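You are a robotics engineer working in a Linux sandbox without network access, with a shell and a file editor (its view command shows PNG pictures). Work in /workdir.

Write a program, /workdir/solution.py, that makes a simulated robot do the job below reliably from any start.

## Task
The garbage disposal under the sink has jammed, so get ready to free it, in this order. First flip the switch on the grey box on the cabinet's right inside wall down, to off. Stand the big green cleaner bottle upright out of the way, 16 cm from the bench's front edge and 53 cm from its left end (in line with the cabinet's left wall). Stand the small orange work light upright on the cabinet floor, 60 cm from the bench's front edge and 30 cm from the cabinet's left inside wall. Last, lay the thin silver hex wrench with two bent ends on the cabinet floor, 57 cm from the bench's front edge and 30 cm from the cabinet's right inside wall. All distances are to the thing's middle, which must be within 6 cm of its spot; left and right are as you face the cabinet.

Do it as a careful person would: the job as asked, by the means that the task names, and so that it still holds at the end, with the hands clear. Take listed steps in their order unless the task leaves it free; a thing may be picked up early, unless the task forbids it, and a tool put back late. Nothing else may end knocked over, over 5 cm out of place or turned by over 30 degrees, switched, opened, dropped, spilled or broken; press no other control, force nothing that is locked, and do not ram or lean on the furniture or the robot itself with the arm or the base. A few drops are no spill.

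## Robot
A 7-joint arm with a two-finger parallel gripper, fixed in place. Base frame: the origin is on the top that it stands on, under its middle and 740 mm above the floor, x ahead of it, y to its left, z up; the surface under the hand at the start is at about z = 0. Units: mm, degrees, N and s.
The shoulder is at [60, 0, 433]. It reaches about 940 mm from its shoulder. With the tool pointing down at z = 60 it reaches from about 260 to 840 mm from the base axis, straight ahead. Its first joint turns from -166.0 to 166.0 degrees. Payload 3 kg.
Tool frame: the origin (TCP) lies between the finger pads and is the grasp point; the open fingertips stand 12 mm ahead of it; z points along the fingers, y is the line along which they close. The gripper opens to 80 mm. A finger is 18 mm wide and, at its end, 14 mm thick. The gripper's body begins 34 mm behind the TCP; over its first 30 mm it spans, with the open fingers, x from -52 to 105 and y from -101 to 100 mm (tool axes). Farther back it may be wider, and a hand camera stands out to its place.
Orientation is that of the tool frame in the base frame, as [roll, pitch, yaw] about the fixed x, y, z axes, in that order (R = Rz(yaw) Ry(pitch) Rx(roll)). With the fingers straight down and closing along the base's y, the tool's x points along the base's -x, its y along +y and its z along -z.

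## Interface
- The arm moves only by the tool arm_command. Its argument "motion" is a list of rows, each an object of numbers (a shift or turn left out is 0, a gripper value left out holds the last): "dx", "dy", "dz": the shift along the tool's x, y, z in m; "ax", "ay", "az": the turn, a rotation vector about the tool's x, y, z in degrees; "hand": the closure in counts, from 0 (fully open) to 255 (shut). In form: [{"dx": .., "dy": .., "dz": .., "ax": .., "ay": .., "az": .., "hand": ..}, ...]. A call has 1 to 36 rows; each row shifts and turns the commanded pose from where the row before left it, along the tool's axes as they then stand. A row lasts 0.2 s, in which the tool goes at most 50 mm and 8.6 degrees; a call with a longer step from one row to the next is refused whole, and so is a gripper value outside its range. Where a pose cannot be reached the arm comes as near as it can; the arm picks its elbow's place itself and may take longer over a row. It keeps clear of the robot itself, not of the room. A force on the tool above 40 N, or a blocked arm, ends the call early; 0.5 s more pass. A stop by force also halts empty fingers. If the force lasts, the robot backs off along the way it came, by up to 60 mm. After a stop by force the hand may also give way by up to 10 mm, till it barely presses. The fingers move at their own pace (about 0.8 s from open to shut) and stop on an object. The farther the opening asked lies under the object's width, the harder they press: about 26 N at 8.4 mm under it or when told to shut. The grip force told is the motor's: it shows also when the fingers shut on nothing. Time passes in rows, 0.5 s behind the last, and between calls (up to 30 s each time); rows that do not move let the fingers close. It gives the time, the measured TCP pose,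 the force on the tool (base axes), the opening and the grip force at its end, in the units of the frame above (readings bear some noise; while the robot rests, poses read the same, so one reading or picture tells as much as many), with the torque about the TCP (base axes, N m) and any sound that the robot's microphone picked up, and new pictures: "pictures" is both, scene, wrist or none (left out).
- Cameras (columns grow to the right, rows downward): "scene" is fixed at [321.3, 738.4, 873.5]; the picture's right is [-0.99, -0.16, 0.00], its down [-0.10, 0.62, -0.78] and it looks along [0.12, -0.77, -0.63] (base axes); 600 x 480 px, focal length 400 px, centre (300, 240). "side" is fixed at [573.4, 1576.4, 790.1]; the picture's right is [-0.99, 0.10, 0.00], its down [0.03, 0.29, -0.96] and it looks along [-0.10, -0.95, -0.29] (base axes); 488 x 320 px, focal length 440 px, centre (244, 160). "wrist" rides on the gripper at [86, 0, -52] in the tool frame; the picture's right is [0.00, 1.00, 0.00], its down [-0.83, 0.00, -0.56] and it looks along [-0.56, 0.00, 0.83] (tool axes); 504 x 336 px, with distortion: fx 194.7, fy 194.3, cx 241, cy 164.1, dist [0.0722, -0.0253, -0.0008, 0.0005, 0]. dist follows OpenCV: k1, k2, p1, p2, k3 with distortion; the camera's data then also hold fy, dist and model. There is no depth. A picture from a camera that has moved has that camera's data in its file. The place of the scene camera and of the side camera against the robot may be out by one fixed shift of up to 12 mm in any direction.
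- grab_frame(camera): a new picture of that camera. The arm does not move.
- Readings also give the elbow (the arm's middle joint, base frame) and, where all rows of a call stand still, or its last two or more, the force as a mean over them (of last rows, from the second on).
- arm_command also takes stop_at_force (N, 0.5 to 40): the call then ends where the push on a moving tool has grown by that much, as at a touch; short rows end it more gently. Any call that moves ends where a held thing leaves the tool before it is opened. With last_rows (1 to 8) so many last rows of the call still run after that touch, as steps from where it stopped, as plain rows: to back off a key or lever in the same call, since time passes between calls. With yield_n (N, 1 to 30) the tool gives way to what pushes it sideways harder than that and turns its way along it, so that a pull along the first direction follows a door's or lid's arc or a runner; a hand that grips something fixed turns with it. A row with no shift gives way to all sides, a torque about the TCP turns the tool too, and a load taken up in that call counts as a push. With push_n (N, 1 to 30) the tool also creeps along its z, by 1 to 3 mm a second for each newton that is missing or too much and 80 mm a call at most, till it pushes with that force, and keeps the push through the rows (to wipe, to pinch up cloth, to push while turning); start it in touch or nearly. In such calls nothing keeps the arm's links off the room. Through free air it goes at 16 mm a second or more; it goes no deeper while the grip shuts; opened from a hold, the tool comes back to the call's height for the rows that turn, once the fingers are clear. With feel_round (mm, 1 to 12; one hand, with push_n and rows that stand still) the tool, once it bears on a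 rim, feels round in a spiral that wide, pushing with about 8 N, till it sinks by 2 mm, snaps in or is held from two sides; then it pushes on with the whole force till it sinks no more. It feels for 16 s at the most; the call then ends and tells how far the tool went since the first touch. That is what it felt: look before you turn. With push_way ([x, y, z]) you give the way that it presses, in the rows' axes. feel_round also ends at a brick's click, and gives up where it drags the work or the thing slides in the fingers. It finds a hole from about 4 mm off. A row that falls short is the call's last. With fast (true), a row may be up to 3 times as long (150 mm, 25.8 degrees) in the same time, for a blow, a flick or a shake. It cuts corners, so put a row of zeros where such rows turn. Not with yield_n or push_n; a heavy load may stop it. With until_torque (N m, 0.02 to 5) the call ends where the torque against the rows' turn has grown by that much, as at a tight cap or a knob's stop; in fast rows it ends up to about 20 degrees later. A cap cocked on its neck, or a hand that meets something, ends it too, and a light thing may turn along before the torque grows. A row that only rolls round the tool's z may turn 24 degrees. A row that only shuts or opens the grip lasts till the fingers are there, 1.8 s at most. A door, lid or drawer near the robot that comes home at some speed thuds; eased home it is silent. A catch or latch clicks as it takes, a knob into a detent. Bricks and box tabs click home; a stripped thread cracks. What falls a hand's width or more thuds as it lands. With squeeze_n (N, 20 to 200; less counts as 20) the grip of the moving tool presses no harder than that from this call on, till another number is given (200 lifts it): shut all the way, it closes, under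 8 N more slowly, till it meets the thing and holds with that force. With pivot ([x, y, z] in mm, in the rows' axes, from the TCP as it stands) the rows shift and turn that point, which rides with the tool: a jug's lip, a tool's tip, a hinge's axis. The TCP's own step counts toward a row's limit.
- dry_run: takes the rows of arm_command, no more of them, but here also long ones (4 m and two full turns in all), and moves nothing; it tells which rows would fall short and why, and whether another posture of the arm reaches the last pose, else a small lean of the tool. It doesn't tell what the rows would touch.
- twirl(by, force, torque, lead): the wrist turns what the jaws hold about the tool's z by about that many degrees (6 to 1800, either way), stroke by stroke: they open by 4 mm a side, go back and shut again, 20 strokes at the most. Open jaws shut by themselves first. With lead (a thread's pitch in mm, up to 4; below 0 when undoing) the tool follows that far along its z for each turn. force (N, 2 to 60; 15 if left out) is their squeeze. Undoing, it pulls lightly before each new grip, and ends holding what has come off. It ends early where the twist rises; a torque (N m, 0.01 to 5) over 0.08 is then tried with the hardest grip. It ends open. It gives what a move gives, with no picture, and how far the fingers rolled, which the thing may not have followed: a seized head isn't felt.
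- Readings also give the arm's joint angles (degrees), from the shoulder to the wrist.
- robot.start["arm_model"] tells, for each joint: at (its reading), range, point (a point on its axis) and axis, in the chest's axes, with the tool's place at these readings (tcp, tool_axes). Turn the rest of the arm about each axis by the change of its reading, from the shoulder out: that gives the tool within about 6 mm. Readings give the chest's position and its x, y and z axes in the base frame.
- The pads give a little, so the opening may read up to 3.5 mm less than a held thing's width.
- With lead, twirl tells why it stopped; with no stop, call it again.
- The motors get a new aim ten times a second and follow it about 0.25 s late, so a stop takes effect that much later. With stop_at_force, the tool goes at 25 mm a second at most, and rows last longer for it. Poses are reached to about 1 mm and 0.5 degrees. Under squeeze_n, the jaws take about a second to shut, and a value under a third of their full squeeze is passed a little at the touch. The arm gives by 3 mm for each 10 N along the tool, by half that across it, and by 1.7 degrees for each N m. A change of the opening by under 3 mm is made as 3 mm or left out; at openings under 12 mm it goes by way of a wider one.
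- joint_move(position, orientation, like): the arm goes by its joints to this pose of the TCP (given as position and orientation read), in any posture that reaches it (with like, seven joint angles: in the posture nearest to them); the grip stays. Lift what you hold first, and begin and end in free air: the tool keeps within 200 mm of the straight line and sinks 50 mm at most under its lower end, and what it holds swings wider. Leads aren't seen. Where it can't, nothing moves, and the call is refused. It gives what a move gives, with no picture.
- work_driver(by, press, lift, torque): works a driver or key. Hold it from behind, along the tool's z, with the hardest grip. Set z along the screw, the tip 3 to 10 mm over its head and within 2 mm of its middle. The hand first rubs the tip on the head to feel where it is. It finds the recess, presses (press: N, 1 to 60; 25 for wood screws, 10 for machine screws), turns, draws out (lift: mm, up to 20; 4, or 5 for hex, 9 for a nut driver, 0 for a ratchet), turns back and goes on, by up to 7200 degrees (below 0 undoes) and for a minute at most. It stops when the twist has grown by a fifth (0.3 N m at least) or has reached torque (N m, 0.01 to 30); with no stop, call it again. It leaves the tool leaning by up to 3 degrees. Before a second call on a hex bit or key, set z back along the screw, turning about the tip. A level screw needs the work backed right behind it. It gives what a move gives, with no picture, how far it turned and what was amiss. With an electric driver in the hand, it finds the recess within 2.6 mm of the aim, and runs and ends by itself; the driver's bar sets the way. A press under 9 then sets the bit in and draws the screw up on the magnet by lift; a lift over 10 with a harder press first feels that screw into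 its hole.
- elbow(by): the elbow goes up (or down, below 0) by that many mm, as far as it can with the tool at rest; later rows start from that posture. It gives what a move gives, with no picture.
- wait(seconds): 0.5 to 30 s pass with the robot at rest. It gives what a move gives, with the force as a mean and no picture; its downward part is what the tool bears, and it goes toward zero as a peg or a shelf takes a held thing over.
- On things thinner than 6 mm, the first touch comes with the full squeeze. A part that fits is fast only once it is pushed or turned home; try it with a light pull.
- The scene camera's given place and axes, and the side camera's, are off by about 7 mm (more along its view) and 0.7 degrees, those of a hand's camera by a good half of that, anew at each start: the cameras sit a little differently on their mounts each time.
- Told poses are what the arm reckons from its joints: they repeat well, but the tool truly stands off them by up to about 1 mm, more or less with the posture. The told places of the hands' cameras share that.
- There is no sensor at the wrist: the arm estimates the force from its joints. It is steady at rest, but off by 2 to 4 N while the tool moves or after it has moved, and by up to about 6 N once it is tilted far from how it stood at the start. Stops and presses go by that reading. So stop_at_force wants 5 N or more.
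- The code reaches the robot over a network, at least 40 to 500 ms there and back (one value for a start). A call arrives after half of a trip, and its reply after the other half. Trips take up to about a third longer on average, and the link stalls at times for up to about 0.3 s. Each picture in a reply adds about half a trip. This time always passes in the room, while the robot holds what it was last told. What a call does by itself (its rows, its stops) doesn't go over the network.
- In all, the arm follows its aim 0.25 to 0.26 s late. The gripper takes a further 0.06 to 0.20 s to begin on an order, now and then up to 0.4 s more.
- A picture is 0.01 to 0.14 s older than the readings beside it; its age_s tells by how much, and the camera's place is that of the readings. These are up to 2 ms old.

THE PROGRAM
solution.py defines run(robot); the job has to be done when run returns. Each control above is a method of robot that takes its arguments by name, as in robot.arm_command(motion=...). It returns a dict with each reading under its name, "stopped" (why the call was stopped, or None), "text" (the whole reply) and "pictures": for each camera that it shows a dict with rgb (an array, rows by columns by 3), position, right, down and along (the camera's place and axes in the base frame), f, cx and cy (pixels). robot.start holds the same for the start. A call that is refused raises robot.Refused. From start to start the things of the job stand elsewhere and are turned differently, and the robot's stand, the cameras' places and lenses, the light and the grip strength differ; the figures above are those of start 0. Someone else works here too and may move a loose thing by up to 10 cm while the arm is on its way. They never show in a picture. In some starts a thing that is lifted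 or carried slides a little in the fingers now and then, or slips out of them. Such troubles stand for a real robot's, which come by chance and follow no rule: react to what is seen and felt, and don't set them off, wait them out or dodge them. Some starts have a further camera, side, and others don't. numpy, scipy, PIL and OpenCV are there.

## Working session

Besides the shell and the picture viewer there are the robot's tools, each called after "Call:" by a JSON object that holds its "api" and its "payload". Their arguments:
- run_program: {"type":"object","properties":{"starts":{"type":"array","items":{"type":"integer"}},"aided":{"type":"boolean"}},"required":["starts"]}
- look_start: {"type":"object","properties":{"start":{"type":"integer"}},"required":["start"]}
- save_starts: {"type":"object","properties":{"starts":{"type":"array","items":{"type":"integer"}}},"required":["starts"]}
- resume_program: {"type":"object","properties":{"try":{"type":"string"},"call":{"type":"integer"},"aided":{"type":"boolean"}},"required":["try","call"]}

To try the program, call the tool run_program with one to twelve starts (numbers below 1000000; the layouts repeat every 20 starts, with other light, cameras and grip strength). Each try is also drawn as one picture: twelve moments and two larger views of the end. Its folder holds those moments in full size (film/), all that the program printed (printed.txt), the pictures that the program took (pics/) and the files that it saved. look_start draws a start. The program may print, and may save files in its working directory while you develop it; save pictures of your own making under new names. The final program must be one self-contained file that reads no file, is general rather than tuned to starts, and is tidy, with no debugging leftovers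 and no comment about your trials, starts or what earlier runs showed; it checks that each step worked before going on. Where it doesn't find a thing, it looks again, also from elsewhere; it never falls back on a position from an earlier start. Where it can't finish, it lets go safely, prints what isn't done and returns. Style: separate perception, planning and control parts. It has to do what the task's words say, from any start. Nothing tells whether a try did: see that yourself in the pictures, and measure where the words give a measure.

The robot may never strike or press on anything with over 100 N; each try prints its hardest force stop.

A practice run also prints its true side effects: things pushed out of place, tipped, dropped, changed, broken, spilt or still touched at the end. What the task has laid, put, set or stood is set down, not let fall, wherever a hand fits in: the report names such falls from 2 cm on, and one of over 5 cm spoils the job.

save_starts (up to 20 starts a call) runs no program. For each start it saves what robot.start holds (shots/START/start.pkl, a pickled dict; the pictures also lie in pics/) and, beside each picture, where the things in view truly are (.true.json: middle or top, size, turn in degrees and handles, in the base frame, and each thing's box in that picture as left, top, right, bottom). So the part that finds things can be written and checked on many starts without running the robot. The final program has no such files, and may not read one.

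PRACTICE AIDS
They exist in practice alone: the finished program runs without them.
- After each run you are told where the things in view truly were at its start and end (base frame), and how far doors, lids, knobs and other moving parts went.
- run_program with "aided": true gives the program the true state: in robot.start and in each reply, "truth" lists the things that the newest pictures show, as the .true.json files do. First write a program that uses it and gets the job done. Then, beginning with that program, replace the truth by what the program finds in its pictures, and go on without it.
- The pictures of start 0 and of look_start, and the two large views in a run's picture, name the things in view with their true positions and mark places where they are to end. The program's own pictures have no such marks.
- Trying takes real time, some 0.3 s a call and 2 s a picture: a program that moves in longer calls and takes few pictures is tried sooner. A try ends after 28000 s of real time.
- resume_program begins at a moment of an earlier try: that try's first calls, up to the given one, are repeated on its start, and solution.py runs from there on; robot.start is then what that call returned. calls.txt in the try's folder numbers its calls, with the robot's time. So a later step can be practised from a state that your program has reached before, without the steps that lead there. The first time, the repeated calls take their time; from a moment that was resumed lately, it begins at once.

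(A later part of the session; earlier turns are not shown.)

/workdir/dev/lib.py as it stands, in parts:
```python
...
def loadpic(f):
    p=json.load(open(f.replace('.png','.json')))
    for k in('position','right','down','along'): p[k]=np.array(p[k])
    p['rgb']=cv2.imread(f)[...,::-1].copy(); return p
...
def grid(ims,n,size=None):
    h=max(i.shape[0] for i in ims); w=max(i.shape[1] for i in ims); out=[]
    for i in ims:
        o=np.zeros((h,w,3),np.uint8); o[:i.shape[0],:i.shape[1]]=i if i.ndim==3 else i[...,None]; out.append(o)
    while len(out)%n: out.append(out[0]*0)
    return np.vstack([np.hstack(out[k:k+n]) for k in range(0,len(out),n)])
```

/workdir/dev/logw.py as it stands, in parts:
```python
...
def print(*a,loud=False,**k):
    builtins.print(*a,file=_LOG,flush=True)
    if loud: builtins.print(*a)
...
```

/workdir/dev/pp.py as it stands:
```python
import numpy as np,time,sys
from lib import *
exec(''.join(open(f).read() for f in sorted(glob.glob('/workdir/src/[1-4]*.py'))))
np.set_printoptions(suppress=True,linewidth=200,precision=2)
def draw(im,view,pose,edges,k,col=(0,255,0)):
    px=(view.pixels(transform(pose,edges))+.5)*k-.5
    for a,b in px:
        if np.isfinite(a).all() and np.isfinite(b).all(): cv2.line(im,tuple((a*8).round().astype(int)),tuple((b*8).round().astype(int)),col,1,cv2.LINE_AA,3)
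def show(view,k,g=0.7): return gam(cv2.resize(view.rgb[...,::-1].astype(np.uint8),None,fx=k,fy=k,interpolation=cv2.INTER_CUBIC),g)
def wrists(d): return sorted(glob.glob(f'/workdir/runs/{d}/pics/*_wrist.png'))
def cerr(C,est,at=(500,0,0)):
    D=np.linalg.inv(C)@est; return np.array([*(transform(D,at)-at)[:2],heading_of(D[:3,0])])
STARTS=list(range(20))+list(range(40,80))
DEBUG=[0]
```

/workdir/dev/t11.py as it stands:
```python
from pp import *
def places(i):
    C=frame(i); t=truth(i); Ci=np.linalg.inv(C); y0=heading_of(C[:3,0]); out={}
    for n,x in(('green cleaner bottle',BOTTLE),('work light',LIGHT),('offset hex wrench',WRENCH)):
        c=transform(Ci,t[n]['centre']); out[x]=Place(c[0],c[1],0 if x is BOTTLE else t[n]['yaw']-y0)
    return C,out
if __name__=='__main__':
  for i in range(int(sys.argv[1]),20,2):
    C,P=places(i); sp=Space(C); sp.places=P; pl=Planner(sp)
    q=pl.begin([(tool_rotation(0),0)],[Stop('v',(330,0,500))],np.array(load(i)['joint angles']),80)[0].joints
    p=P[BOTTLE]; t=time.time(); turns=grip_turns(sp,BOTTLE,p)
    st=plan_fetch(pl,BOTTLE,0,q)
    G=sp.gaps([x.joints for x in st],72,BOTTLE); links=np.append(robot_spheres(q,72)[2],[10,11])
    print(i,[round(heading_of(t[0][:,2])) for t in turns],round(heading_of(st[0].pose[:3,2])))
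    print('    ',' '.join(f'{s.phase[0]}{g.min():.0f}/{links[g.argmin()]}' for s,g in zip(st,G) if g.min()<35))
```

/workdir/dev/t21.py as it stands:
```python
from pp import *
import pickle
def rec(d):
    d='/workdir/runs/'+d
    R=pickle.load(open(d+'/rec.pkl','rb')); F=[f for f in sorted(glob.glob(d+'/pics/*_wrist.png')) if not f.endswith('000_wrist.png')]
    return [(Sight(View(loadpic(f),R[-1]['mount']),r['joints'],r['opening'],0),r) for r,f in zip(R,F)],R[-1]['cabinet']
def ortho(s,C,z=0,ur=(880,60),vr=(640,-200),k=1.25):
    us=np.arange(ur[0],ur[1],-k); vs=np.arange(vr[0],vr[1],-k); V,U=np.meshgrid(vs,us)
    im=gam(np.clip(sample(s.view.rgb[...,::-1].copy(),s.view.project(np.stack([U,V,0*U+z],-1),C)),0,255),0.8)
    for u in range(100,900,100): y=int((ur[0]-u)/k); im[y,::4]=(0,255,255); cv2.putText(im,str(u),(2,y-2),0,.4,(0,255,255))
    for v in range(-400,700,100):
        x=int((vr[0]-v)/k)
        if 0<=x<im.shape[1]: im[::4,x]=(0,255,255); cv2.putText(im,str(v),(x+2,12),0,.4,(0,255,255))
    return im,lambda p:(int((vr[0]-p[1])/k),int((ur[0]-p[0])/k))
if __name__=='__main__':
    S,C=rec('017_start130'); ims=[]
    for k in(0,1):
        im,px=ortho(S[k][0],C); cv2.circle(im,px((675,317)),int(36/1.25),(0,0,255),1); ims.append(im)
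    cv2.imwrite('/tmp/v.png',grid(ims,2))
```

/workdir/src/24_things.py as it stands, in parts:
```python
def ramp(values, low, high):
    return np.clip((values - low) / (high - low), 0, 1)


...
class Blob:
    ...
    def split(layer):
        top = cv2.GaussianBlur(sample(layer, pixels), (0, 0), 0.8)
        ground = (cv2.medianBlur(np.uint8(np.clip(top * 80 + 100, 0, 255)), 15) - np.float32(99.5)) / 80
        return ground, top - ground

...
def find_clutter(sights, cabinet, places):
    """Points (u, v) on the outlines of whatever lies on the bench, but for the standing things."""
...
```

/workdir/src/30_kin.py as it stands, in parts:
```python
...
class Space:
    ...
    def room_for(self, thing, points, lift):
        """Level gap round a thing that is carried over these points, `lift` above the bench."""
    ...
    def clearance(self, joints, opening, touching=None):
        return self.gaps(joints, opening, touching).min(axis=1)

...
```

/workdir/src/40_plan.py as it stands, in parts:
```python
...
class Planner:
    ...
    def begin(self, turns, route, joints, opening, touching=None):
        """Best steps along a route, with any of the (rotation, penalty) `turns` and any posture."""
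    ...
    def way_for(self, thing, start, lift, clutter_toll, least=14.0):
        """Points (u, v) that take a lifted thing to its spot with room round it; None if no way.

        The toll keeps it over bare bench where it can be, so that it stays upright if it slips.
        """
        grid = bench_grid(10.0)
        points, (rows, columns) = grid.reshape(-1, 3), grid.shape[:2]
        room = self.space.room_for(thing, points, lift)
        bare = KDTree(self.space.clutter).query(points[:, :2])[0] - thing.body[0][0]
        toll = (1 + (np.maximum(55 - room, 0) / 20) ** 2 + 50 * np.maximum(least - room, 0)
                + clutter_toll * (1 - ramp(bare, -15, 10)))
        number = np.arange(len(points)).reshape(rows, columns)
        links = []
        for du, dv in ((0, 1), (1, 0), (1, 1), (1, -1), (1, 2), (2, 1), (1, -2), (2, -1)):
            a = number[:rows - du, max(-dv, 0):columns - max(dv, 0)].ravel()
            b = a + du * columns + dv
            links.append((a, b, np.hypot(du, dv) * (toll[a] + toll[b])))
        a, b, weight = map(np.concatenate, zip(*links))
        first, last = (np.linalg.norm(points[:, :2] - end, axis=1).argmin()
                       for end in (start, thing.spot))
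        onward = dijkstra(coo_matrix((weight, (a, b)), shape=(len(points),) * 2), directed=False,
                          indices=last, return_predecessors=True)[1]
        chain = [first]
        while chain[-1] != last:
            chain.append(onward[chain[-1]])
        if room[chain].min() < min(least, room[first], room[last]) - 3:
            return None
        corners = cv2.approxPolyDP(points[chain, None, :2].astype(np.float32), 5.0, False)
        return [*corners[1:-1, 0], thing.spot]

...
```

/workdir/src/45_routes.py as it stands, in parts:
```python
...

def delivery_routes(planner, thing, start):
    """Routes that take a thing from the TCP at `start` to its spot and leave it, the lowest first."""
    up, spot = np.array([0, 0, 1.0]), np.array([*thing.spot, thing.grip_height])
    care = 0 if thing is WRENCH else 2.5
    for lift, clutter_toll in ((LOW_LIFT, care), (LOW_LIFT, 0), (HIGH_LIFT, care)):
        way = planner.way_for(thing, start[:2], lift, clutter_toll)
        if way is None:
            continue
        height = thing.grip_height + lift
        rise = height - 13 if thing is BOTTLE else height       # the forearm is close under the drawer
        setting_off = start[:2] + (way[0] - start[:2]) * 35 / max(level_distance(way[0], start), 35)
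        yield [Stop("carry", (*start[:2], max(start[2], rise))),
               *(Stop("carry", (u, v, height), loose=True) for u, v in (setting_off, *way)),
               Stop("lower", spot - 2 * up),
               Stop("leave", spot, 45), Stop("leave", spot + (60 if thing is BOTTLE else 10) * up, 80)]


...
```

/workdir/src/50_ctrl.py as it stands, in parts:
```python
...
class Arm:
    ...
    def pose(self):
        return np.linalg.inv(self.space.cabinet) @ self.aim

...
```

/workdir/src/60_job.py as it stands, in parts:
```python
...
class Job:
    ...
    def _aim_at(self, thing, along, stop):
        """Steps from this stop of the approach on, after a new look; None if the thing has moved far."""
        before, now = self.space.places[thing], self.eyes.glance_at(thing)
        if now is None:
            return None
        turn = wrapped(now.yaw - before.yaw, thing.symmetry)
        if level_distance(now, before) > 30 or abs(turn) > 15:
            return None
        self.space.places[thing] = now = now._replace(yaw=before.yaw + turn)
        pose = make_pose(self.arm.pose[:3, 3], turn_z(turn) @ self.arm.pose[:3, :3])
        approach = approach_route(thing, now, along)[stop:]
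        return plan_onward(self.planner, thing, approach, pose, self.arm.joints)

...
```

```bash
cd /workdir/dev; export OMP_NUM_THREADS=1; cat > t29.py <<'E'
from t21 import *
import sys
d=sys.argv[1]
S,C=rec(d); ims=[]
F=[f[-13:-10] for f in sorted(glob.glob('/workdir/runs/'+d+'/pics/*_wrist.png'))][1:]
for k in map(int,sys.argv[2].split(',')):
    im,px=ortho(S[k][0],C,ur=(860,540),vr=(450,130),k=1.0); cv2.putText(im,F[k],(5,40),0,.7,(0,0,255),2); ims.append(im)
cv2.imwrite('/tmp/v.png',grid(ims,4))
print(F)
E
python t29.py 021_start130 1,8,10,11,12,13,14,16,17,19,20,-1
```

```text
Traceback (most recent call last):
  File "/workdir/dev/t29.py", line 7, in <module>
    im,px=ortho(S[k][0],C,ur=(860,540),vr=(450,130),k=1.0); cv2.putText(im,F[k],(5,40),0,.7,(0,0,255),2); ims.append(im)
          ~~~~~^^^^^^^^^^^^^^^^^^^^^^^^^^^^^^^^^^^^^^^^^^^
  File "/workdir/dev/t21.py", line 10, in ortho
    for u in range(100,900,100): y=int((ur[0]-u)/k); im[y,::4]=(0,255,255); cv2.putText(im,str(u),(2,y-2),0,.4,(0,255,255))
                                                     ~~^^^^^^^
IndexError: index 760 is out of bounds for axis 0 with size 320
```

View /tmp/v.png

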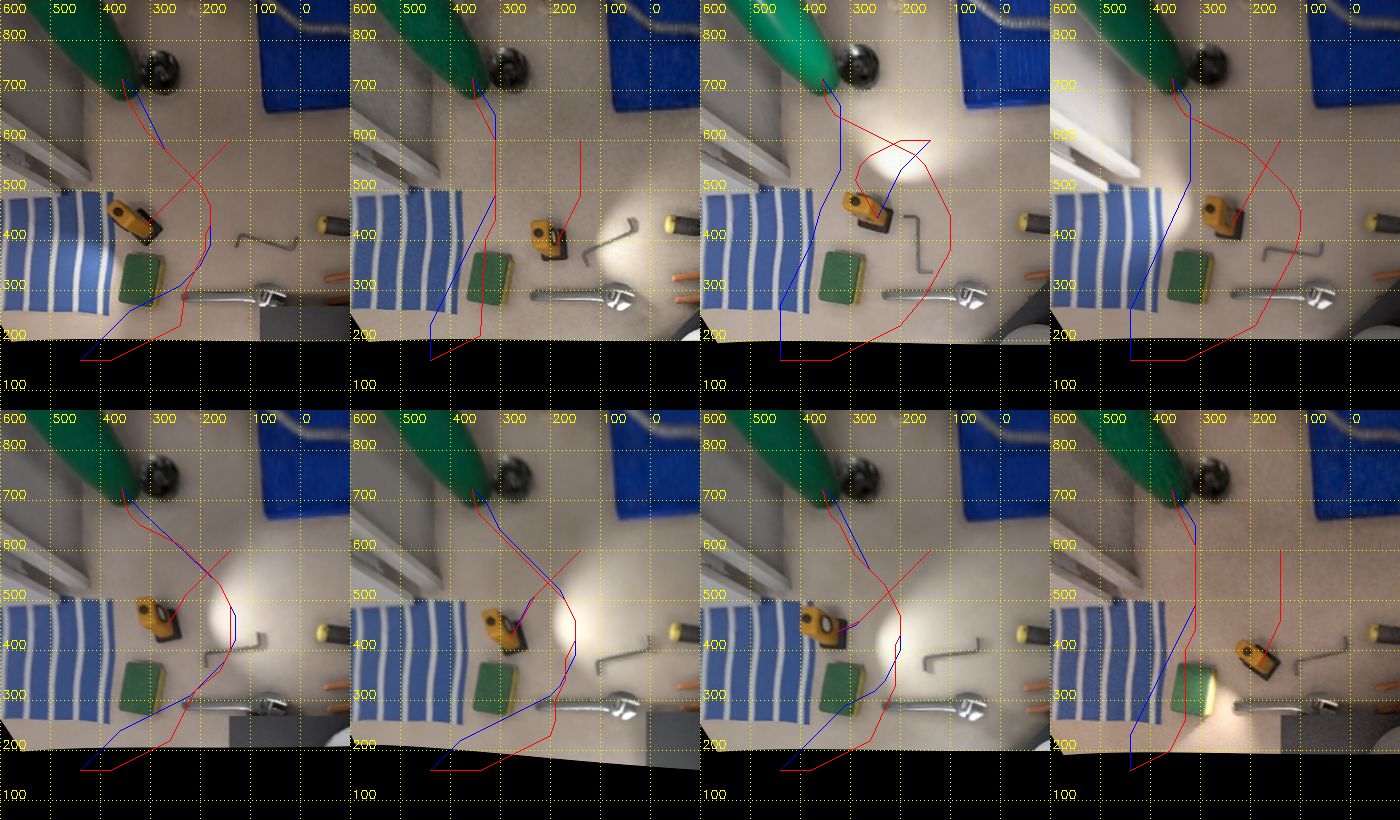

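```bash
cd /workdir/dev; export OMP_NUM_THREADS=1; sed -i 's/for u in range(100,900,100): y=/for u in range(int(ur[1]\/\/100+1)*100,int(ur[0]),100): y=/' t21.py; python t29.py 021_start130 1,8,10,11,12,13,14,16,17,19,20,-1
```

```text
['004', '009', '011', '013', '014', '016', '026', '032', '040', '043', '053', '057', '060', '070', '074', '076', '086', '090', '092', '102', '105', '108', '117', '120', '123', '132', '135', '138', '147', '150', '153', '163', '171', '173', '182', '188', '190', '199', '202', '204', '213', '216', '218', '227', '232', '234', '243', '249', '252', '253']
```

View /tmp/v.png

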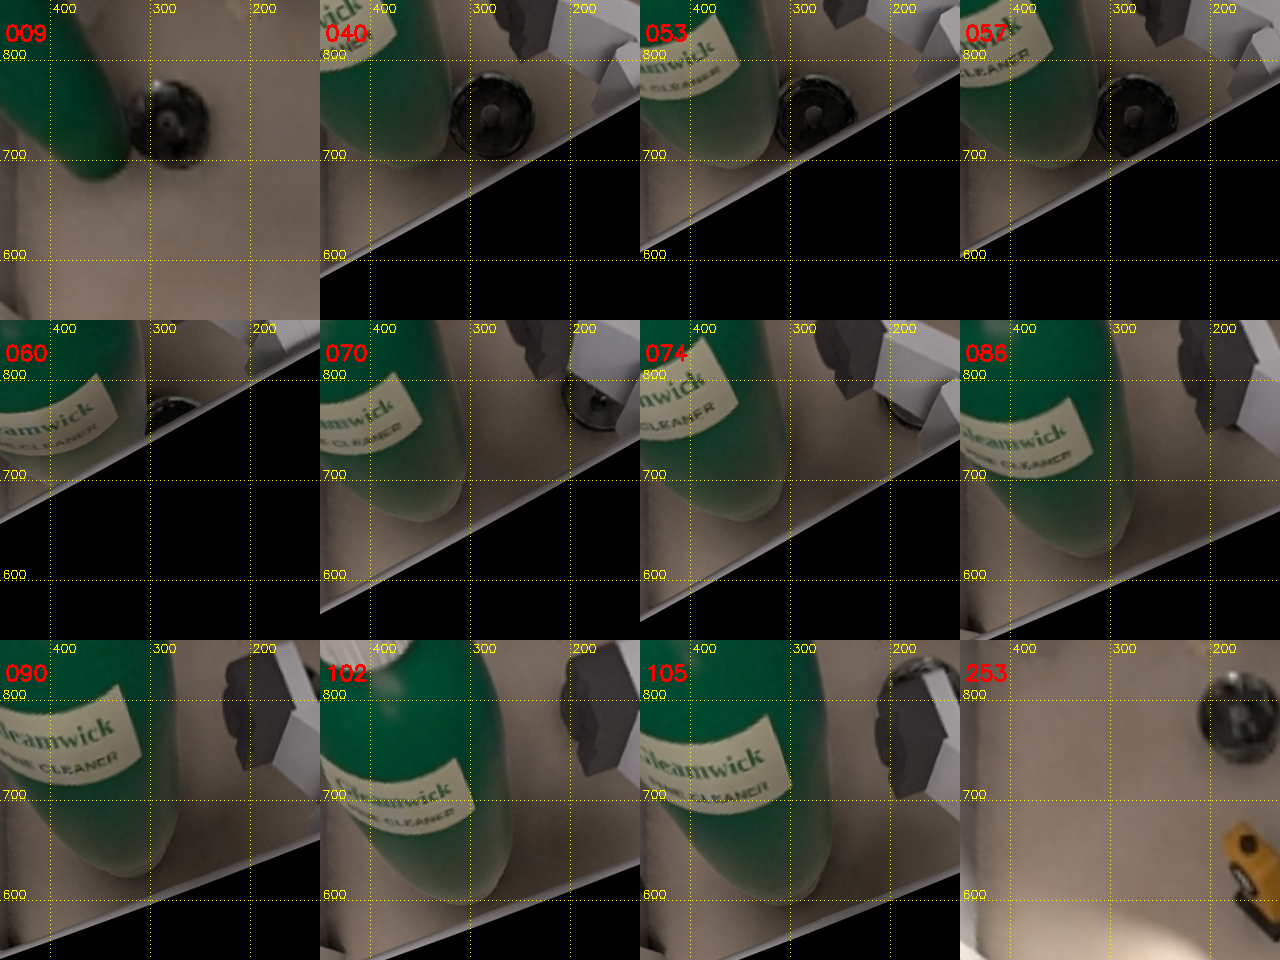

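```bash
cd /workdir; grep -n "def find_clutter" -A32 src/24_things.py; grep -n "def room_for" -A22 src/30_kin.py; cat dev/t23.py; grep -n "left the tool" -B1 runs/0[01]*/log.txt | cut -c1-170
```

```text
203:def find_clutter(sights, cabinet, places):
204-    """Points (u, v) on the outlines of whatever lies on the bench, but for the standing things."""
205-    grid = bench_grid(5.0)
206-    points, strengths = grid.reshape(-1, 3), []
207-    for sight in sights:
208-        view = sight.view
209-        pixels = view.project(grid, cabinet)
210-        eye = transform(np.linalg.inv(cabinet), view.pose[:3, 3])
211-        clear = in_plain_view(sight, cabinet, points) & view.shows(pixels, 4).ravel()
212-        for thing in (BOTTLE, LIGHT):
213-            origin = eye - (*places[thing][:2], 0)
214-            clear &= ~through_cylinders(origin[:, None], (points - eye).T, np.add(thing.body, (8, 0, 8)))
215-        edges = sum(np.linalg.norm(view.slopes(layer, 1), axis=2) for layer in ("light", "warmth"))
216-        strengths.append(np.where(clear, sample(edges, pixels).ravel(), np.nan))
217-    return points[np.fmin.reduce(strengths) > 0.13, :2]
218-
219-
220-def clearest_mark(sight, layer, cabinet, places, mark, flanks):
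221-    """At which of the places a mark rises most above all its flanks, and by how much."""
222-    def level(points):
223-        pixels = sight.view.project(places[:, None] + points, cabinet)
224-        return np.where(sight.view.shows(pixels), sample(layer, pixels), np.nan).mean(axis=1)
225-
226-    contrast = np.nan_to_num(level(mark) - np.max([level(flank) for flank in flanks], axis=0), nan=-1)
227-    contrast[~in_plain_view(sight, cabinet, places)] = -1
228-    return places[contrast.argmax()], contrast.max()
229-
230-
231-def switch_places(us, zs):
232-    return np.stack(np.meshgrid(us, [SWITCH_V], zs), axis=-1).reshape(-1, 3)
233-
234-
235-def find_switch(sight, cabinet):
94:    def room_for(self, thing, points, lift):
95-        """Level gap round a thing that is carried over these points, `lift` above the bench."""
96-        boxes, cylinders = self.obstacles(thing)
97-        widest = max(part[0] for part in thing.body)
98-        room = box_distance(transform(self.cabinet, points) + (0, 0, STAND_PLATE[:, 2].mean()),
99-                            [STAND_PLATE]) - widest
100-        for radius, bottom, top in thing.body:
101-            low, high = lift + bottom - 10, lift + top + 10
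102-            walls = [((*a[:2], -1e4), (*b[:2], 1e4)) for a, b in boxes if a[2] < high and b[2] > low]
103-            posts = [(*c[:3], -1e4, 1e4) for c in cylinders if c[3] < high and c[4] > low]
104-            room = np.minimum.reduce([room, box_distance(points, walls) - radius,
105-                                      cylinder_distance(points, posts) - radius])
106-        return room
107-
108-    def gaps(self, joints, opening, touching=None):
109-        """Gap of each covering sphere. Fingers that are `touching` a thing may go down to the bench."""
110-        centres, radii, links = robot_spheres(joints, opening)
111-        local = transform(np.linalg.inv(self.cabinet), centres).astype(np.float32)
112-        boxes, cylinders = self.obstacles(touching)
113-        gap = np.minimum(box_distance(local, boxes), cylinder_distance(local, cylinders))
114-        raised = links < (FINGERS if touching else FINGERS + 1)
115-        unseen = CLUTTER_HEIGHT if self.places else CAP[2]      # the bottle may stand anywhere at first
116-        gap[:, raised] = np.minimum(gap[:, raised], local[:, raised, 2] - unseen)
from t21 import *
from t11 import places
ims=[]
for d in('017_start130','017_start131','017_start125','016_start113','015_start103','017_start127','017_start122','017_start124'):
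    S,C=rec(d); P=places(int(d[-3:])%20)[1]; sp=Space(C); sp.places=P; pl=Planner(sp)
    im,px=ortho(S[1][0],C,k=2,vr=(600,-100))
    for col,cl in(((255,0,0),np.empty((0,2))),((0,0,255),find_clutter([S[0][0],S[1][0]],C,P))):
        sp.clutter=cl; sp.places=dict(P)
        for th in(BOTTLE,LIGHT):
            w=pl.way_for(th,P[th][:2],40)
            cv2.polylines(im,[np.array([px(p) for p in [P[th][:2],*w]])],False,col,1)
            sp.places[th]=Place(*th.spot,0)
    sp.places=P; st=plan_fetch(pl,BOTTLE,0,S[1][1]['joints']); J=[s.joints for s in st]
    print(d,len(st),sum(s.swivel for s in st),sp.clearance(J,72,BOTTLE)[3:16].round())
    ims.append(im)
cv2.imwrite('/tmp/v.png',grid(ims,4))
runs/007_start25/log.txt-19-35 arm_c t 54.1 [722.0, 354.8, 270.2] q [-124, -65, 116, 116, -158, 45, 43] F [1.4, 0.5, 0.1] w 41.9 30.0  
runs/007_start25/log.txt:20:37 arm_c t 56.4 [690.9, 340.1, 305.5] q [-116, -60, 111, 125, -161, 46, 43] F [1.2, 1.7, -1.6] w 0.0 24.8 ['stopped in row 6: the held thing l
--
runs/007_start29/log.txt-19-34 arm_c t 42.3 [722.3, 354.5, 269.8] q [83, 47, -40, 107, -153, 46, 12] F [-0.5, 0.2, 0.6] w 42.2 27.9  
runs/007_start29/log.txt:20:36 arm_c t 43.9 [705.6, 347.0, 301.3] q [86, 41, -42, 112, -153, 46, 9] F [3.0, 0.0, -0.2] w 0.0 21.0 ['stopped in row 4: the held thing left 
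--
runs/007_start36/log.txt-61-81 arm_c t 109.5 [499.6, 180.9, 63.6] q [84, 41, -30, 137, 74, 20, -54] F [-0.4, 1.0, -0.1] w 30.0 37.9  
runs/007_start36/log.txt:62:83 arm_c t 112.3 [551.2, 154.4, 103.8] q [83, 38, -38, 138, 64, 25, -52] F [-0.7, -0.1, -1.4] w 0.0 27.6 ['stopped in row 10: the held thing l
--
runs/015_start103/log.txt-54-66 arm_c t 111.9 [445.0, 266.2, 63.4] q [99, 44, -34, 133, 72, 24, -9] F [-1.3, 0.8, 0.9] w 30.2 19.9 
runs/015_start103/log.txt:55:67 arm_c t 113.8 [491.0, 248.9, 103.4] q [98, 40, -41, 134, 64, 28, -9] F [-0.8, 0.2, -1.1] w 0.0 14.2 ['stopped in row 8: the held thing lef
--
runs/015_start104/log.txt-33-38 arm_c t 84.9 [718.5, 352.1, 296.4] q [100, 55, -60, 114, -156, 42, 30] F [-2.4, 0.3, -6.8] w 42.0 30.9 
runs/015_start104/log.txt:34:42 joint t 91.0 [650.6, 309.5, 312.4] q [85, 24, -38, 132, -150, 56, -1] F [-1.7, 0.5, 0.0] w 0.0 24.4 ['stopped: the held thing left the too
--
runs/015_start104/log.txt-48-53 arm_c t 115.7 [649.3, 313.9, 270.1] q [66, 27, -16, 130, -145, 64, -7] F [-2.3, -0.9, 1.2] w 42.0 30.3 
runs/015_start104/log.txt:49:54 arm_c t 117.6 [631.8, 314.0, 303.6] q [66, 20, -17, 135, -152, 62, -7] F [-1.3, -2.3, 0.2] w 0.0 24.3 ['stopped in row 5: the held thing l
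--
runs/015_start109/log.txt-52-61 arm_c t 107.1 [397.6, 123.5, 63.9] q [99, 38, -30, 147, 92, 18, 24] F [-0.7, -0.6, 2.1] w 30.1 42.1 
runs/015_start109/log.txt:53:62 arm_c t 109.1 [450.4, 140.1, 103.6] q [100, 34, -39, 146, 72, 21, 36] F [-0.9, 0.6, 0.2] w 0.0 28.5 ['heard: click', 'stopped in row 8: th
--
runs/015_start109/log.txt-67-73 arm_c t 126.3 [423.4, 134.9, 63.9] q [93, 38, -28, 144, 85, 17, 29] F [0.3, -0.6, 1.1] w 29.8 41.8 
runs/015_start109/log.txt:68:74 arm_c t 130.3 [584.9, 139.9, 103.7] q [84, 43, -41, 129, 61, 30, 36] F [0.7, -0.6, -0.6] w 0.0 32.9 ['stopped in row 18: the held thing le
--
runs/016_start100/log.txt-33-35 arm_c t 65.9 [720.0, 356.8, 270.0] q [41, 53, -46, 101, -149, 41, 15] F [-1.7, 1.0, -3.3] w 42.0 44.0 
runs/016_start100/log.txt:34:36 arm_c t 67.5 [698.7, 339.1, 309.8] q [46, 46, -49, 109, -151, 41, 13] F [1.4, 0.4, -0.5] w 33.0 0.1 ['stopped in row 6: the held thing lef
--
runs/016_start109/log.txt-53-63 arm_c t 111.9 [397.2, 125.8, 67.3] q [84, 34, -16, 147, 87, 8, -62] F [-0.1, 0.9, 2.3] w 49.9 41.8 
runs/016_start109/log.txt:54:64 arm_c t 114.6 [463.6, 139.8, 107.3] q [87, 29, -29, 146, 62, 16, -46] F [-0.6, 0.2, -0.9] w 40.0 0.0 ['stopped in row 11: the held thing l
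--
runs/017_start129/log.txt-54-62 arm_c t 124.2 [397.6, 125.2, 67.1] q [62, 32, 3, 149, 74, -2, -54] F [0.5, -0.6, 0.4] w 50.0 25.3 
runs/017_start129/log.txt:55:63 arm_c t 128.5 [533.6, 140.3, 106.8] q [75, 32, -27, 139, 50, 19, -18] F [0.6, -0.7, -0.2] w 41.2 0.0 ['stopped in row 19: the held thing l
--
runs/017_start129/log.txt-70-75 arm_c t 148.8 [504.6, 139.6, 67.1] q [78, 39, -25, 138, 68, 17, -38] F [-1.3, -0.1, 0.3] w 50.2 25.5 
runs/017_start129/log.txt:71:76 arm_c t 150.7 [519.5, 139.3, 106.7] q [83, 34, -33, 140, 59, 21, -32] F [-0.1, -1.0, 0.5] w 41.4 0.0 ['stopped in row 6: the held thing le
--
runs/017_start130/log.txt-34-38 arm_c t 67.6 [722.3, 358.6, 270.0] q [75, 43, -31, 107, -150, 48, 2] F [-6.5, 2.5, 2.0] w 42.1 27.1 
runs/017_start130/log.txt:35:39 arm_c t 70.2 [675.3, 317.5, 310.1] q [83, 30, -34, 121, -142, 52, -5] F [-4.6, 4.5, 0.5] w 33.5 0.0 ['stopped in row 11: the held thing le
--
runs/017_start131/log.txt-34-38 arm_c t 65.8 [724.8, 358.4, 269.7] q [39, 50, -43, 112, -153, 59, 16] F [-1.1, 0.9, -2.0] w 42.2 33.1 
runs/017_start131/log.txt:35:39 arm_c t 69.3 [625.5, 309.6, 309.6] q [55, 33, -49, 134, -144, 64, 7] F [0.4, 1.6, -1.7] w 32.3 0.0 ['stopped in row 16: the held thing lef
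--
runs/018_start104/log.txt-74-83 arm_c t 199.0 [570.6, -140.9, 21.6] q [65, 66, -49, 137, 103, 46, -193] F [1.8, 0.7, 2.5] w 5.0 31.1 ['stopped in row 9: the force on the 
runs/018_start104/log.txt:75:84 arm_c t 200.6 [569.7, -140.1, 18.4] q [65, 66, -49, 136, 103, 45, -194] F [-0.7, 0.8, 2.1] w 0.0 24.4 ['stopped in row 3: the held thing l
--
runs/018_start25/log.txt-64-66 arm_c t 154.9 [506.1, 253.9, 67.1] q [68, 67, -58, 131, 92, 52, 4] F [0.6, 0.0, 2.7] w 50.2 30.7 
runs/018_start25/log.txt:65:67 arm_c t 158.1 [557.4, 182.7, 107.9] q [61, 66, -64, 134, 88, 55, -5] F [-1.5, 2.1, 1.1] w 41.6 0.3 ['stopped in row 13: the held thing left
--
runs/018_start29/log.txt-53-63 arm_c t 128.2 [396.8, 122.9, 66.9] q [88, 34, -20, 147, 88, 11, -65] F [-1.5, -0.5, 1.8] w 50.6 27.9 
runs/018_start29/log.txt:54:64 arm_c t 132.5 [550.1, 140.1, 106.9] q [82, 37, -36, 135, 57, 24, -51] F [-2.0, -0.2, 0.5] w 40.3 0.1 ['stopped in row 19: the held thing le
--
runs/019_start139/log.txt-52-53 arm_c t 124.4 [441.9, 184.6, 67.2] q [44, 39, -32, 145, 88, 19, -108] F [2.3, 0.9, -0.4] w 50.0 31.9 
runs/019_start139/log.txt:53:54 arm_c t 126.0 [441.8, 184.6, 106.8] q [48, 31, -37, 150, 76, 18, -98] F [1.5, -0.6, -0.7] w 41.5 0.0 ['stopped in row 4: the held thing le
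--
runs/019_start142/log.txt-34-38 arm_c t 85.7 [724.7, 360.1, 269.5] q [45, 55, -49, 111, -150, 56, 22] F [0.0, -0.6, -2.1] w 42.2 29.4 
runs/019_start142/log.txt:35:39 arm_c t 88.7 [642.5, 319.8, 310.3] q [60, 41, -56, 131, -151, 61, 19] F [0.4, 0.8, -1.3] w 33.2 0.0 ['stopped in row 12: the held thing le
```

```bash
cd /workdir; grep -v "path (" runs/021_start126/log.txt | sed -n 66,92p | cut -c1-170; cd dev;  export OMP_NUM_THREADS=1; python - <<'E'
from t21 import *
d='021_start126'
S,C=rec(d); ims=[]
F=[f[-13:-10] for f in sorted(glob.glob('/workdir/runs/'+d+'/pics/*_wrist.png'))][1:]
print(F)
for k in (1,20,21,22,23,24):
    im=big(loadpic(f'/workdir/runs/{d}/pics/{F[k]}_wrist.png'),0.9); cv2.putText(im,F[k],(5,40),0,.7,(0,0,255),2); ims.append(im)
cv2.imwrite('/tmp/v.png',grid(ims,3))
E
```

```text
67 arm_c t 132.4 [611.4, 287.0, 310.0] q [54, 21, -50, 142, -137, 60, -4] F [0.5, -5.6, 1.6] w 71.9 0.1 
68 arm_c t 134.7 [532.8, 270.2, 312.8] q [62, 8, -50, 155, -131, 70, -10] F [0.7, -5.2, 0.9] w 71.9 0.0 
   # 69 find_thing cleaner bottle [630.7, 313.8, 0.0] [[1.0, 0.49]] 0.2s
70 arm_c t 136.0 [533.1, 270.0, 312.7] q [62, 8, -50, 155, -131, 70, -10] F [0.6, -5.2, 0.8] w 71.9 0.1 
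   # 70 plan_fetch  (45, 0, 'gap', 31.0, 'h', -158, 'top', 310)  3.2s
   # 72 find_thing cleaner bottle [630.2, 313.1, 0.0] [[1.0, 0.54]] 0.2s
   # 72 plan_onward  (50, 0, 'gap', 32.0, 'h', -158, 'top', 310)  1.5s
73 arm_c t 145.0 [583.7, 293.6, 272.1] q [43, 21, -38, 146, -148, 67, 2] F [-0.2, -5.1, 1.4] w 71.9 0.1 
   # 74 find_thing cleaner bottle [630.4, 314.1, 0.0] [[1.0, 0.52]] 0.2s
   # 74 plan_onward  (45, 0, 'gap', 31.0, 'h', -158, 'top', 310)  1.6s
75 arm_c t 150.5 [630.8, 314.5, 269.9] q [39, 27, -37, 137, -150, 62, 4] F [0.0, -4.9, 1.4] w 71.9 0.1 
76 arm_c t 152.3 [631.0, 314.0, 269.7] q [39, 27, -37, 137, -151, 63, 5] F [0.9, -4.9, 0.2] w 42.0 30.6 
77 arm_c t 153.1 [630.9, 314.0, 269.8] q [39, 27, -37, 137, -151, 63, 5] F [0.9, -4.7, 0.2] w 42.0 31.1 
DROP
78 arm_c t 155.8 [591.0, 272.7, 309.7] q [45, 15, -37, 145, -126, 67, -12] F [-0.4, -5.4, 1.2] w 67.0 0.1 
79 arm_c t 156.8 [591.0, 272.6, 309.5] q [45, 15, -37, 145, -126, 67, -12] F [-0.5, -5.4, 1.3] w 80.0 0.1 
80 arm_c t 157.9 [591.0, 272.6, 309.5] q [45, 15, -37, 145, -126, 67, -12] F [-0.5, -5.5, 1.2] w 71.9 0.0 
81 arm_c t 160.2 [511.1, 267.2, 313.0] q [51, 7, -33, 154, -118, 75, -15] F [-0.9, -5.5, 1.4] w 71.9 0.0 
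   # 82 find_thing cleaner bottle [572.6, 286.7, 0.0] [[1.0, 0.49]] 0.2s
83 arm_c t 161.5 [511.3, 267.2, 313.0] q [51, 7, -33, 154, -118, 75, -15] F [-0.6, -5.8, 1.5] w 71.9 0.0 
   # 83 plan_fetch  (44, 0, 'gap', 43.0, 'h', -168, 'top', 310)  2.6s
   # 85 find_thing cleaner bottle [572.5, 288.0, 0.0] [[1.0, 0.54]] 0.3s
   # 85 plan_onward  (49, 0, 'gap', 42.0, 'h', -168, 'top', 310)  1.6s
86 arm_c t 169.9 [523.2, 277.0, 271.9] q [48, 16, -32, 152, -128, 73, -5] F [-0.8, -3.9, 1.4] w 71.9 0.2 
   # 87 find_thing cleaner bottle [572.3, 287.2, 0.0] [[1.0, 0.5]] 0.1s
   # 87 plan_onward  (44, 0, 'gap', 43.0, 'h', -168, 'top', 310)  1.4s
88 arm_c t 175.1 [572.5, 287.1, 269.9] q [44, 21, -34, 146, -133, 68, -4] F [0.2, -3.6, 2.2] w 71.9 0.1 
['004', '009', '011', '012', '014', '016', '027', '033', '042', '045', '055', '059', '061', '071', '075', '077', '087', '091', '093', '103', '106', '109', '118', '121', '125', '128', '139', '149']
```

View /tmp/v.png

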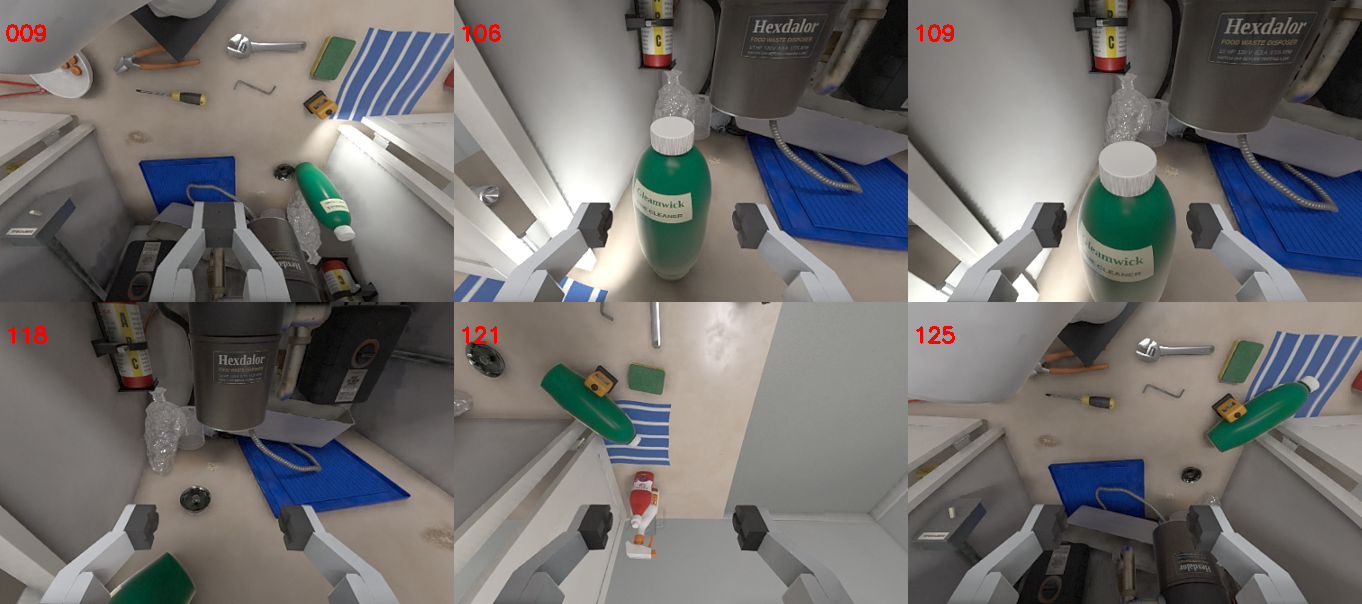

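```bash
cd /workdir/dev; export OMP_NUM_THREADS=1; cat pp.py | head -20; cat > t30.py <<'E'
import re,sys,glob
from t21 import *
from t11 import places
src='\n\n\n'.join(open(f).read() for f in sorted(glob.glob('/workdir/src/[1-6]*.py')))
runs=['019_start%d'%i for i in range(132,144)]+['017_start%d'%i for i in range(124,132)]
data=[]
for d in runs:
    S,C=rec(d); P=places(int(d[-3:])%20)[1]
    data.append((d,C,P,find_clutter([S[0][0],S[1][0]],C,P),S[1][1]['joints']))
def variant(*subs):
    s=src
    for a,b in subs:
        assert a in s,a
        s=s.replace(a,b)
    g={'DEBUG':0}; exec(s,g); return g
V={'now':[], 'm25':[('ramp(bare, -15, 10)','ramp(bare, -15, 25)')],
   'm25t5':[('ramp(bare, -15, 10)','ramp(bare, -15, 25)'),('else 2.5','else 5')],
   'm30t8':[('ramp(bare, -15, 10)','ramp(bare, -15, 30)'),('else 2.5','else 8')]}
for name,subs in V.items():
    g=variant(*subs); out=[]
    for d,C,P,cl,j in data:
        sp=g['Space'](C); sp.places={g[k]:g['Place'](*P[globals()[k]]) for k in('BOTTLE','LIGHT','WRENCH')}; sp.clutter=cl
        B=g['BOTTLE']; pl=g['Planner'](sp); st0=np.array(sp.places[B][:2])
        w=np.array([st0,*pl.way_for(B,st0,40,5 if 't5' in name else 8 if 't8' in name else 2.5)])
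        L=np.r_[0,np.cumsum(np.linalg.norm(np.diff(w,axis=0),axis=1))]
        at=lambda s:np.stack([np.interp(s,L,w[:,0]),np.interp(s,L,w[:,1])],-1)
        bare=KDTree(cl).query(at(np.arange(0,L[-1],5.)))[0]
        out.append([*np.linalg.norm(at([20,35,50,70,100])-(740,280),axis=1),L[-1],5*(bare<40).sum(),5*(bare<55).sum()])
    print(name,np.mean(out,0).round(),np.min(out,0).round(),np.max(out,0).round())
E
python t30.py
```

```text
import numpy as np,time,sys
from lib import *
exec(''.join(open(f).read() for f in sorted(glob.glob('/workdir/src/[1-4]*.py'))))
np.set_printoptions(suppress=True,linewidth=200,precision=2)
def draw(im,view,pose,edges,k,col=(0,255,0)):
    px=(view.pixels(transform(pose,edges))+.5)*k-.5
    for a,b in px:
        if np.isfinite(a).all() and np.isfinite(b).all(): cv2.line(im,tuple((a*8).round().astype(int)),tuple((b*8).round().astype(int)),col,1,cv2.LINE_AA,3)
def show(view,k,g=0.7): return gam(cv2.resize(view.rgb[...,::-1].astype(np.uint8),None,fx=k,fy=k,interpolation=cv2.INTER_CUBIC),g)
def wrists(d): return sorted(glob.glob(f'/workdir/runs/{d}/pics/*_wrist.png'))
def cerr(C,est,at=(500,0,0)):
    D=np.linalg.inv(C)@est; return np.array([*(transform(D,at)-at)[:2],heading_of(D[:3,0])])
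STARTS=list(range(20))+list(range(40,80))
DEBUG=[0]
now [ 80.  85.  90.  97. 108. 796.  91. 194.] [ 72.  72.  74.  82.  95. 633.   0.  75.] [ 82.  88.  94. 103. 120. 972. 190. 345.]
m25 [ 81.  86.  92. 103. 117. 811.  97. 188.] [ 77.  80.  86.  95. 105. 641.   0.  40.] [ 82.  88.  95. 107. 126. 995. 195. 310.]
m25t5 [ 82.  89.  97. 106. 116. 819.  85. 164.] [ 77.  80.  86.  95. 105. 648.   0.  25.] [  87.   95.   98.  109.  126. 1003.  185.  300.]
m30t8 [ 87.  95. 103. 110. 121. 830.  84. 140.] [ 86.  89.  90.  96. 108. 658.   0.   0.] [  88.   96.  105.  112.  127. 1025.  190.  270.]
```

```bash
cd /workdir/dev; export OMP_NUM_THREADS=1; cat > t31.py <<'E'
import re,sys,glob
from t21 import *
from t11 import places
src='\n\n\n'.join(open(f).read() for f in sorted(glob.glob('/workdir/src/[1-6]*.py')))
runs=['019_start%d'%i for i in range(132,144)]+['017_start%d'%i for i in range(124,132)]
def variant(*subs):
    s=src
    for a,b in subs:
        assert a in s,a
        s=s.replace(a,b)
    g={'DEBUG':0}; exec(s,g); return g
V={'now':[], 'm30t8':[('ramp(bare, -15, 10)','ramp(bare, -15, 30)'),('else 2.5','else 8')]}
name=sys.argv[1]; g=variant(*V[name]); ims=[]
for d in runs:
    S,C=rec(d); P=places(int(d[-3:])%20)[1]; cl=find_clutter([S[0][0],S[1][0]],C,P); j=S[1][1]['joints']
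    sp=g['Space'](C); sp.places={g[k]:g['Place'](*P[globals()[k]]) for k in('BOTTLE','LIGHT','WRENCH')}; sp.clutter=cl
    sp.switch=np.array([600,-389,296.]); pl=g['Planner'](sp); line=d
    im,px=ortho(S[1][0],C,k=2.5,vr=(600,-50))
    for T in(g['BOTTLE'],g['LIGHT']):
        place=sp.places[T]; turns,ap=g['grip_turns'](sp,T,place),g['approach_route'](T,place,0)
        for n,dl in enumerate(g['delivery_routes'](pl,T,ap[-1].point)):
            st=pl.begin(turns,ap+dl,j,T.opening,T)
            if st: break
        car=[s for s in st if s.phase=='carry']; pts=np.array([s.pose[:3,3] for s in car])*(1,1,0)
        line+='  | route %d steps %d swivel %d gap %.0f room %.0f'%(n,len(st),sum(s.swivel for s in st),sp.clearance([s.joints for s in st],T.opening,T).min(),sp.room_for(T,pts,40).min())
        cv2.polylines(im,[np.array([px(p) for p in pts])],False,(0,0,255),1)
        sp.places[T]=g['Place'](*T.spot,0)
    print(line,flush=True); ims.append(im)
cv2.imwrite('/tmp/v_%s.png'%name,grid(ims[:15],5))
E
python t31.py now > o1.txt & python t31.py m30t8 > o2.txt; wait; cat o1.txt; echo; cat o2.txt
```

```text
019_start132  | route 0 steps 55 swivel 1 gap 15 room 33  | route 0 steps 23 swivel 0 gap 32 room 118
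019_start133  | route 0 steps 55 swivel 0 gap 15 room 33  | route 0 steps 22 swivel 0 gap 39 room 118
019_start134  | route 0 steps 55 swivel 0 gap 12 room 33  | route 0 steps 23 swivel 0 gap 32 room 118
019_start135  | route 0 steps 51 swivel 7 gap 16 room 33  | route 0 steps 24 swivel 0 gap 31 room 65
019_start136  | route 0 steps 53 swivel 7 gap 16 room 33  | route 0 steps 22 swivel 0 gap 32 room 118
019_start137  | route 0 steps 52 swivel 0 gap 16 room 33  | route 0 steps 24 swivel 0 gap 30 room 101
019_start138  | route 0 steps 51 swivel 7 gap 15 room 33  | route 0 steps 24 swivel 0 gap 39 room 83
019_start139  | route 0 steps 44 swivel 1 gap 15 room 33  | route 0 steps 22 swivel 0 gap 30 room 118
019_start140  | route 0 steps 55 swivel 0 gap 15 room 33  | route 0 steps 22 swivel 0 gap 52 room 118
019_start141  | route 0 steps 43 swivel 4 gap 16 room 33  | route 0 steps 23 swivel 1 gap 33 room 118
019_start142  | route 0 steps 49 swivel 0 gap 16 room 33  | route 0 steps 24 swivel 0 gap 38 room 85
019_start143  | route 0 steps 54 swivel 7 gap 16 room 33  | route 0 steps 23 swivel 0 gap 29 room 118
017_start124  | route 0 steps 43 swivel 5 gap 16 room 33  | route 0 steps 24 swivel 0 gap 23 room 80
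017_start125  | route 0 steps 57 swivel 0 gap 15 room 33  | route 0 steps 22 swivel 0 gap 30 room 118
017_start126  | route 0 steps 50 swivel 1 gap 13 room 33  | route 0 steps 24 swivel 0 gap 36 room 94
017_start127  | route 0 steps 53 swivel 3 gap 16 room 33  | route 0 steps 24 swivel 1 gap 35 room 118
017_start128  | route 0 steps 58 swivel 0 gap 14 room 33  | route 0 steps 22 swivel 0 gap 31 room 118
017_start129  | route 0 steps 49 swivel 3 gap 16 room 33  | route 0 steps 23 swivel 0 gap 44 room 93
017_start130  | route 0 steps 52 swivel 3 gap 16 room 33  | route 0 steps 24 swivel 0 gap 30 room 103
017_start131  | route 0 steps 44 swivel 2 gap 14 room 33  | route 0 steps 23 swivel 0 gap 29 room 118

019_start132  | route 0 steps 58 swivel 3 gap 15 room 28  | route 0 steps 24 swivel 0 gap 32 room 118
019_start133  | route 0 steps 56 swivel 0 gap 13 room 28  | route 0 steps 22 swivel 0 gap 39 room 118
019_start134  | route 0 steps 56 swivel 2 gap 12 room 18  | route 0 steps 23 swivel 0 gap 32 room 118
019_start135  | route 0 steps 55 swivel 13 gap 14 room 28  | route 0 steps 25 swivel 0 gap 29 room 65
019_start136  | route 0 steps 57 swivel 11 gap 16 room 28  | route 0 steps 22 swivel 0 gap 32 room 118
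019_start137  | route 0 steps 54 swivel 3 gap 16 room 27  | route 0 steps 24 swivel 0 gap 30 room 101
019_start138  | route 0 steps 53 swivel 11 gap 15 room 28  | route 0 steps 25 swivel 0 gap 30 room 83
019_start139  | route 0 steps 47 swivel 5 gap 15 room 28  | route 0 steps 22 swivel 0 gap 30 room 118
019_start140  | route 0 steps 59 swivel 0 gap 15 room 28  | route 0 steps 22 swivel 0 gap 52 room 118
019_start141  | route 0 steps 47 swivel 7 gap 15 room 28  | route 0 steps 24 swivel 0 gap 38 room 118
019_start142  | route 0 steps 51 swivel 1 gap 16 room 28  | route 0 steps 26 swivel 0 gap 38 room 85
019_start143  | route 0 steps 56 swivel 12 gap 16 room 28  | route 0 steps 23 swivel 0 gap 29 room 118
017_start124  | route 0 steps 47 swivel 13 gap 15 room 28  | route 0 steps 24 swivel 0 gap 23 room 80
017_start125  | route 0 steps 62 swivel 5 gap 15 room 28  | route 0 steps 24 swivel 0 gap 30 room 118
017_start126  | route 0 steps 55 swivel 3 gap 13 room 21  | route 0 steps 24 swivel 0 gap 36 room 94
017_start127  | route 0 steps 54 swivel 3 gap 16 room 24  | route 0 steps 24 swivel 1 gap 35 room 118
017_start128  | route 0 steps 64 swivel 0 gap 14 room 28  | route 0 steps 22 swivel 0 gap 31 room 118
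017_start129  | route 0 steps 49 swivel 8 gap 16 room 19  | route 0 steps 23 swivel 0 gap 44 room 93
017_start130  | route 0 steps 54 swivel 8 gap 16 room 28  | route 0 steps 24 swivel 0 gap 30 room 103
017_start131  | route 0 steps 46 swivel 3 gap 14 room 28  | route 0 steps 25 swivel 0 gap 36 room 118
```

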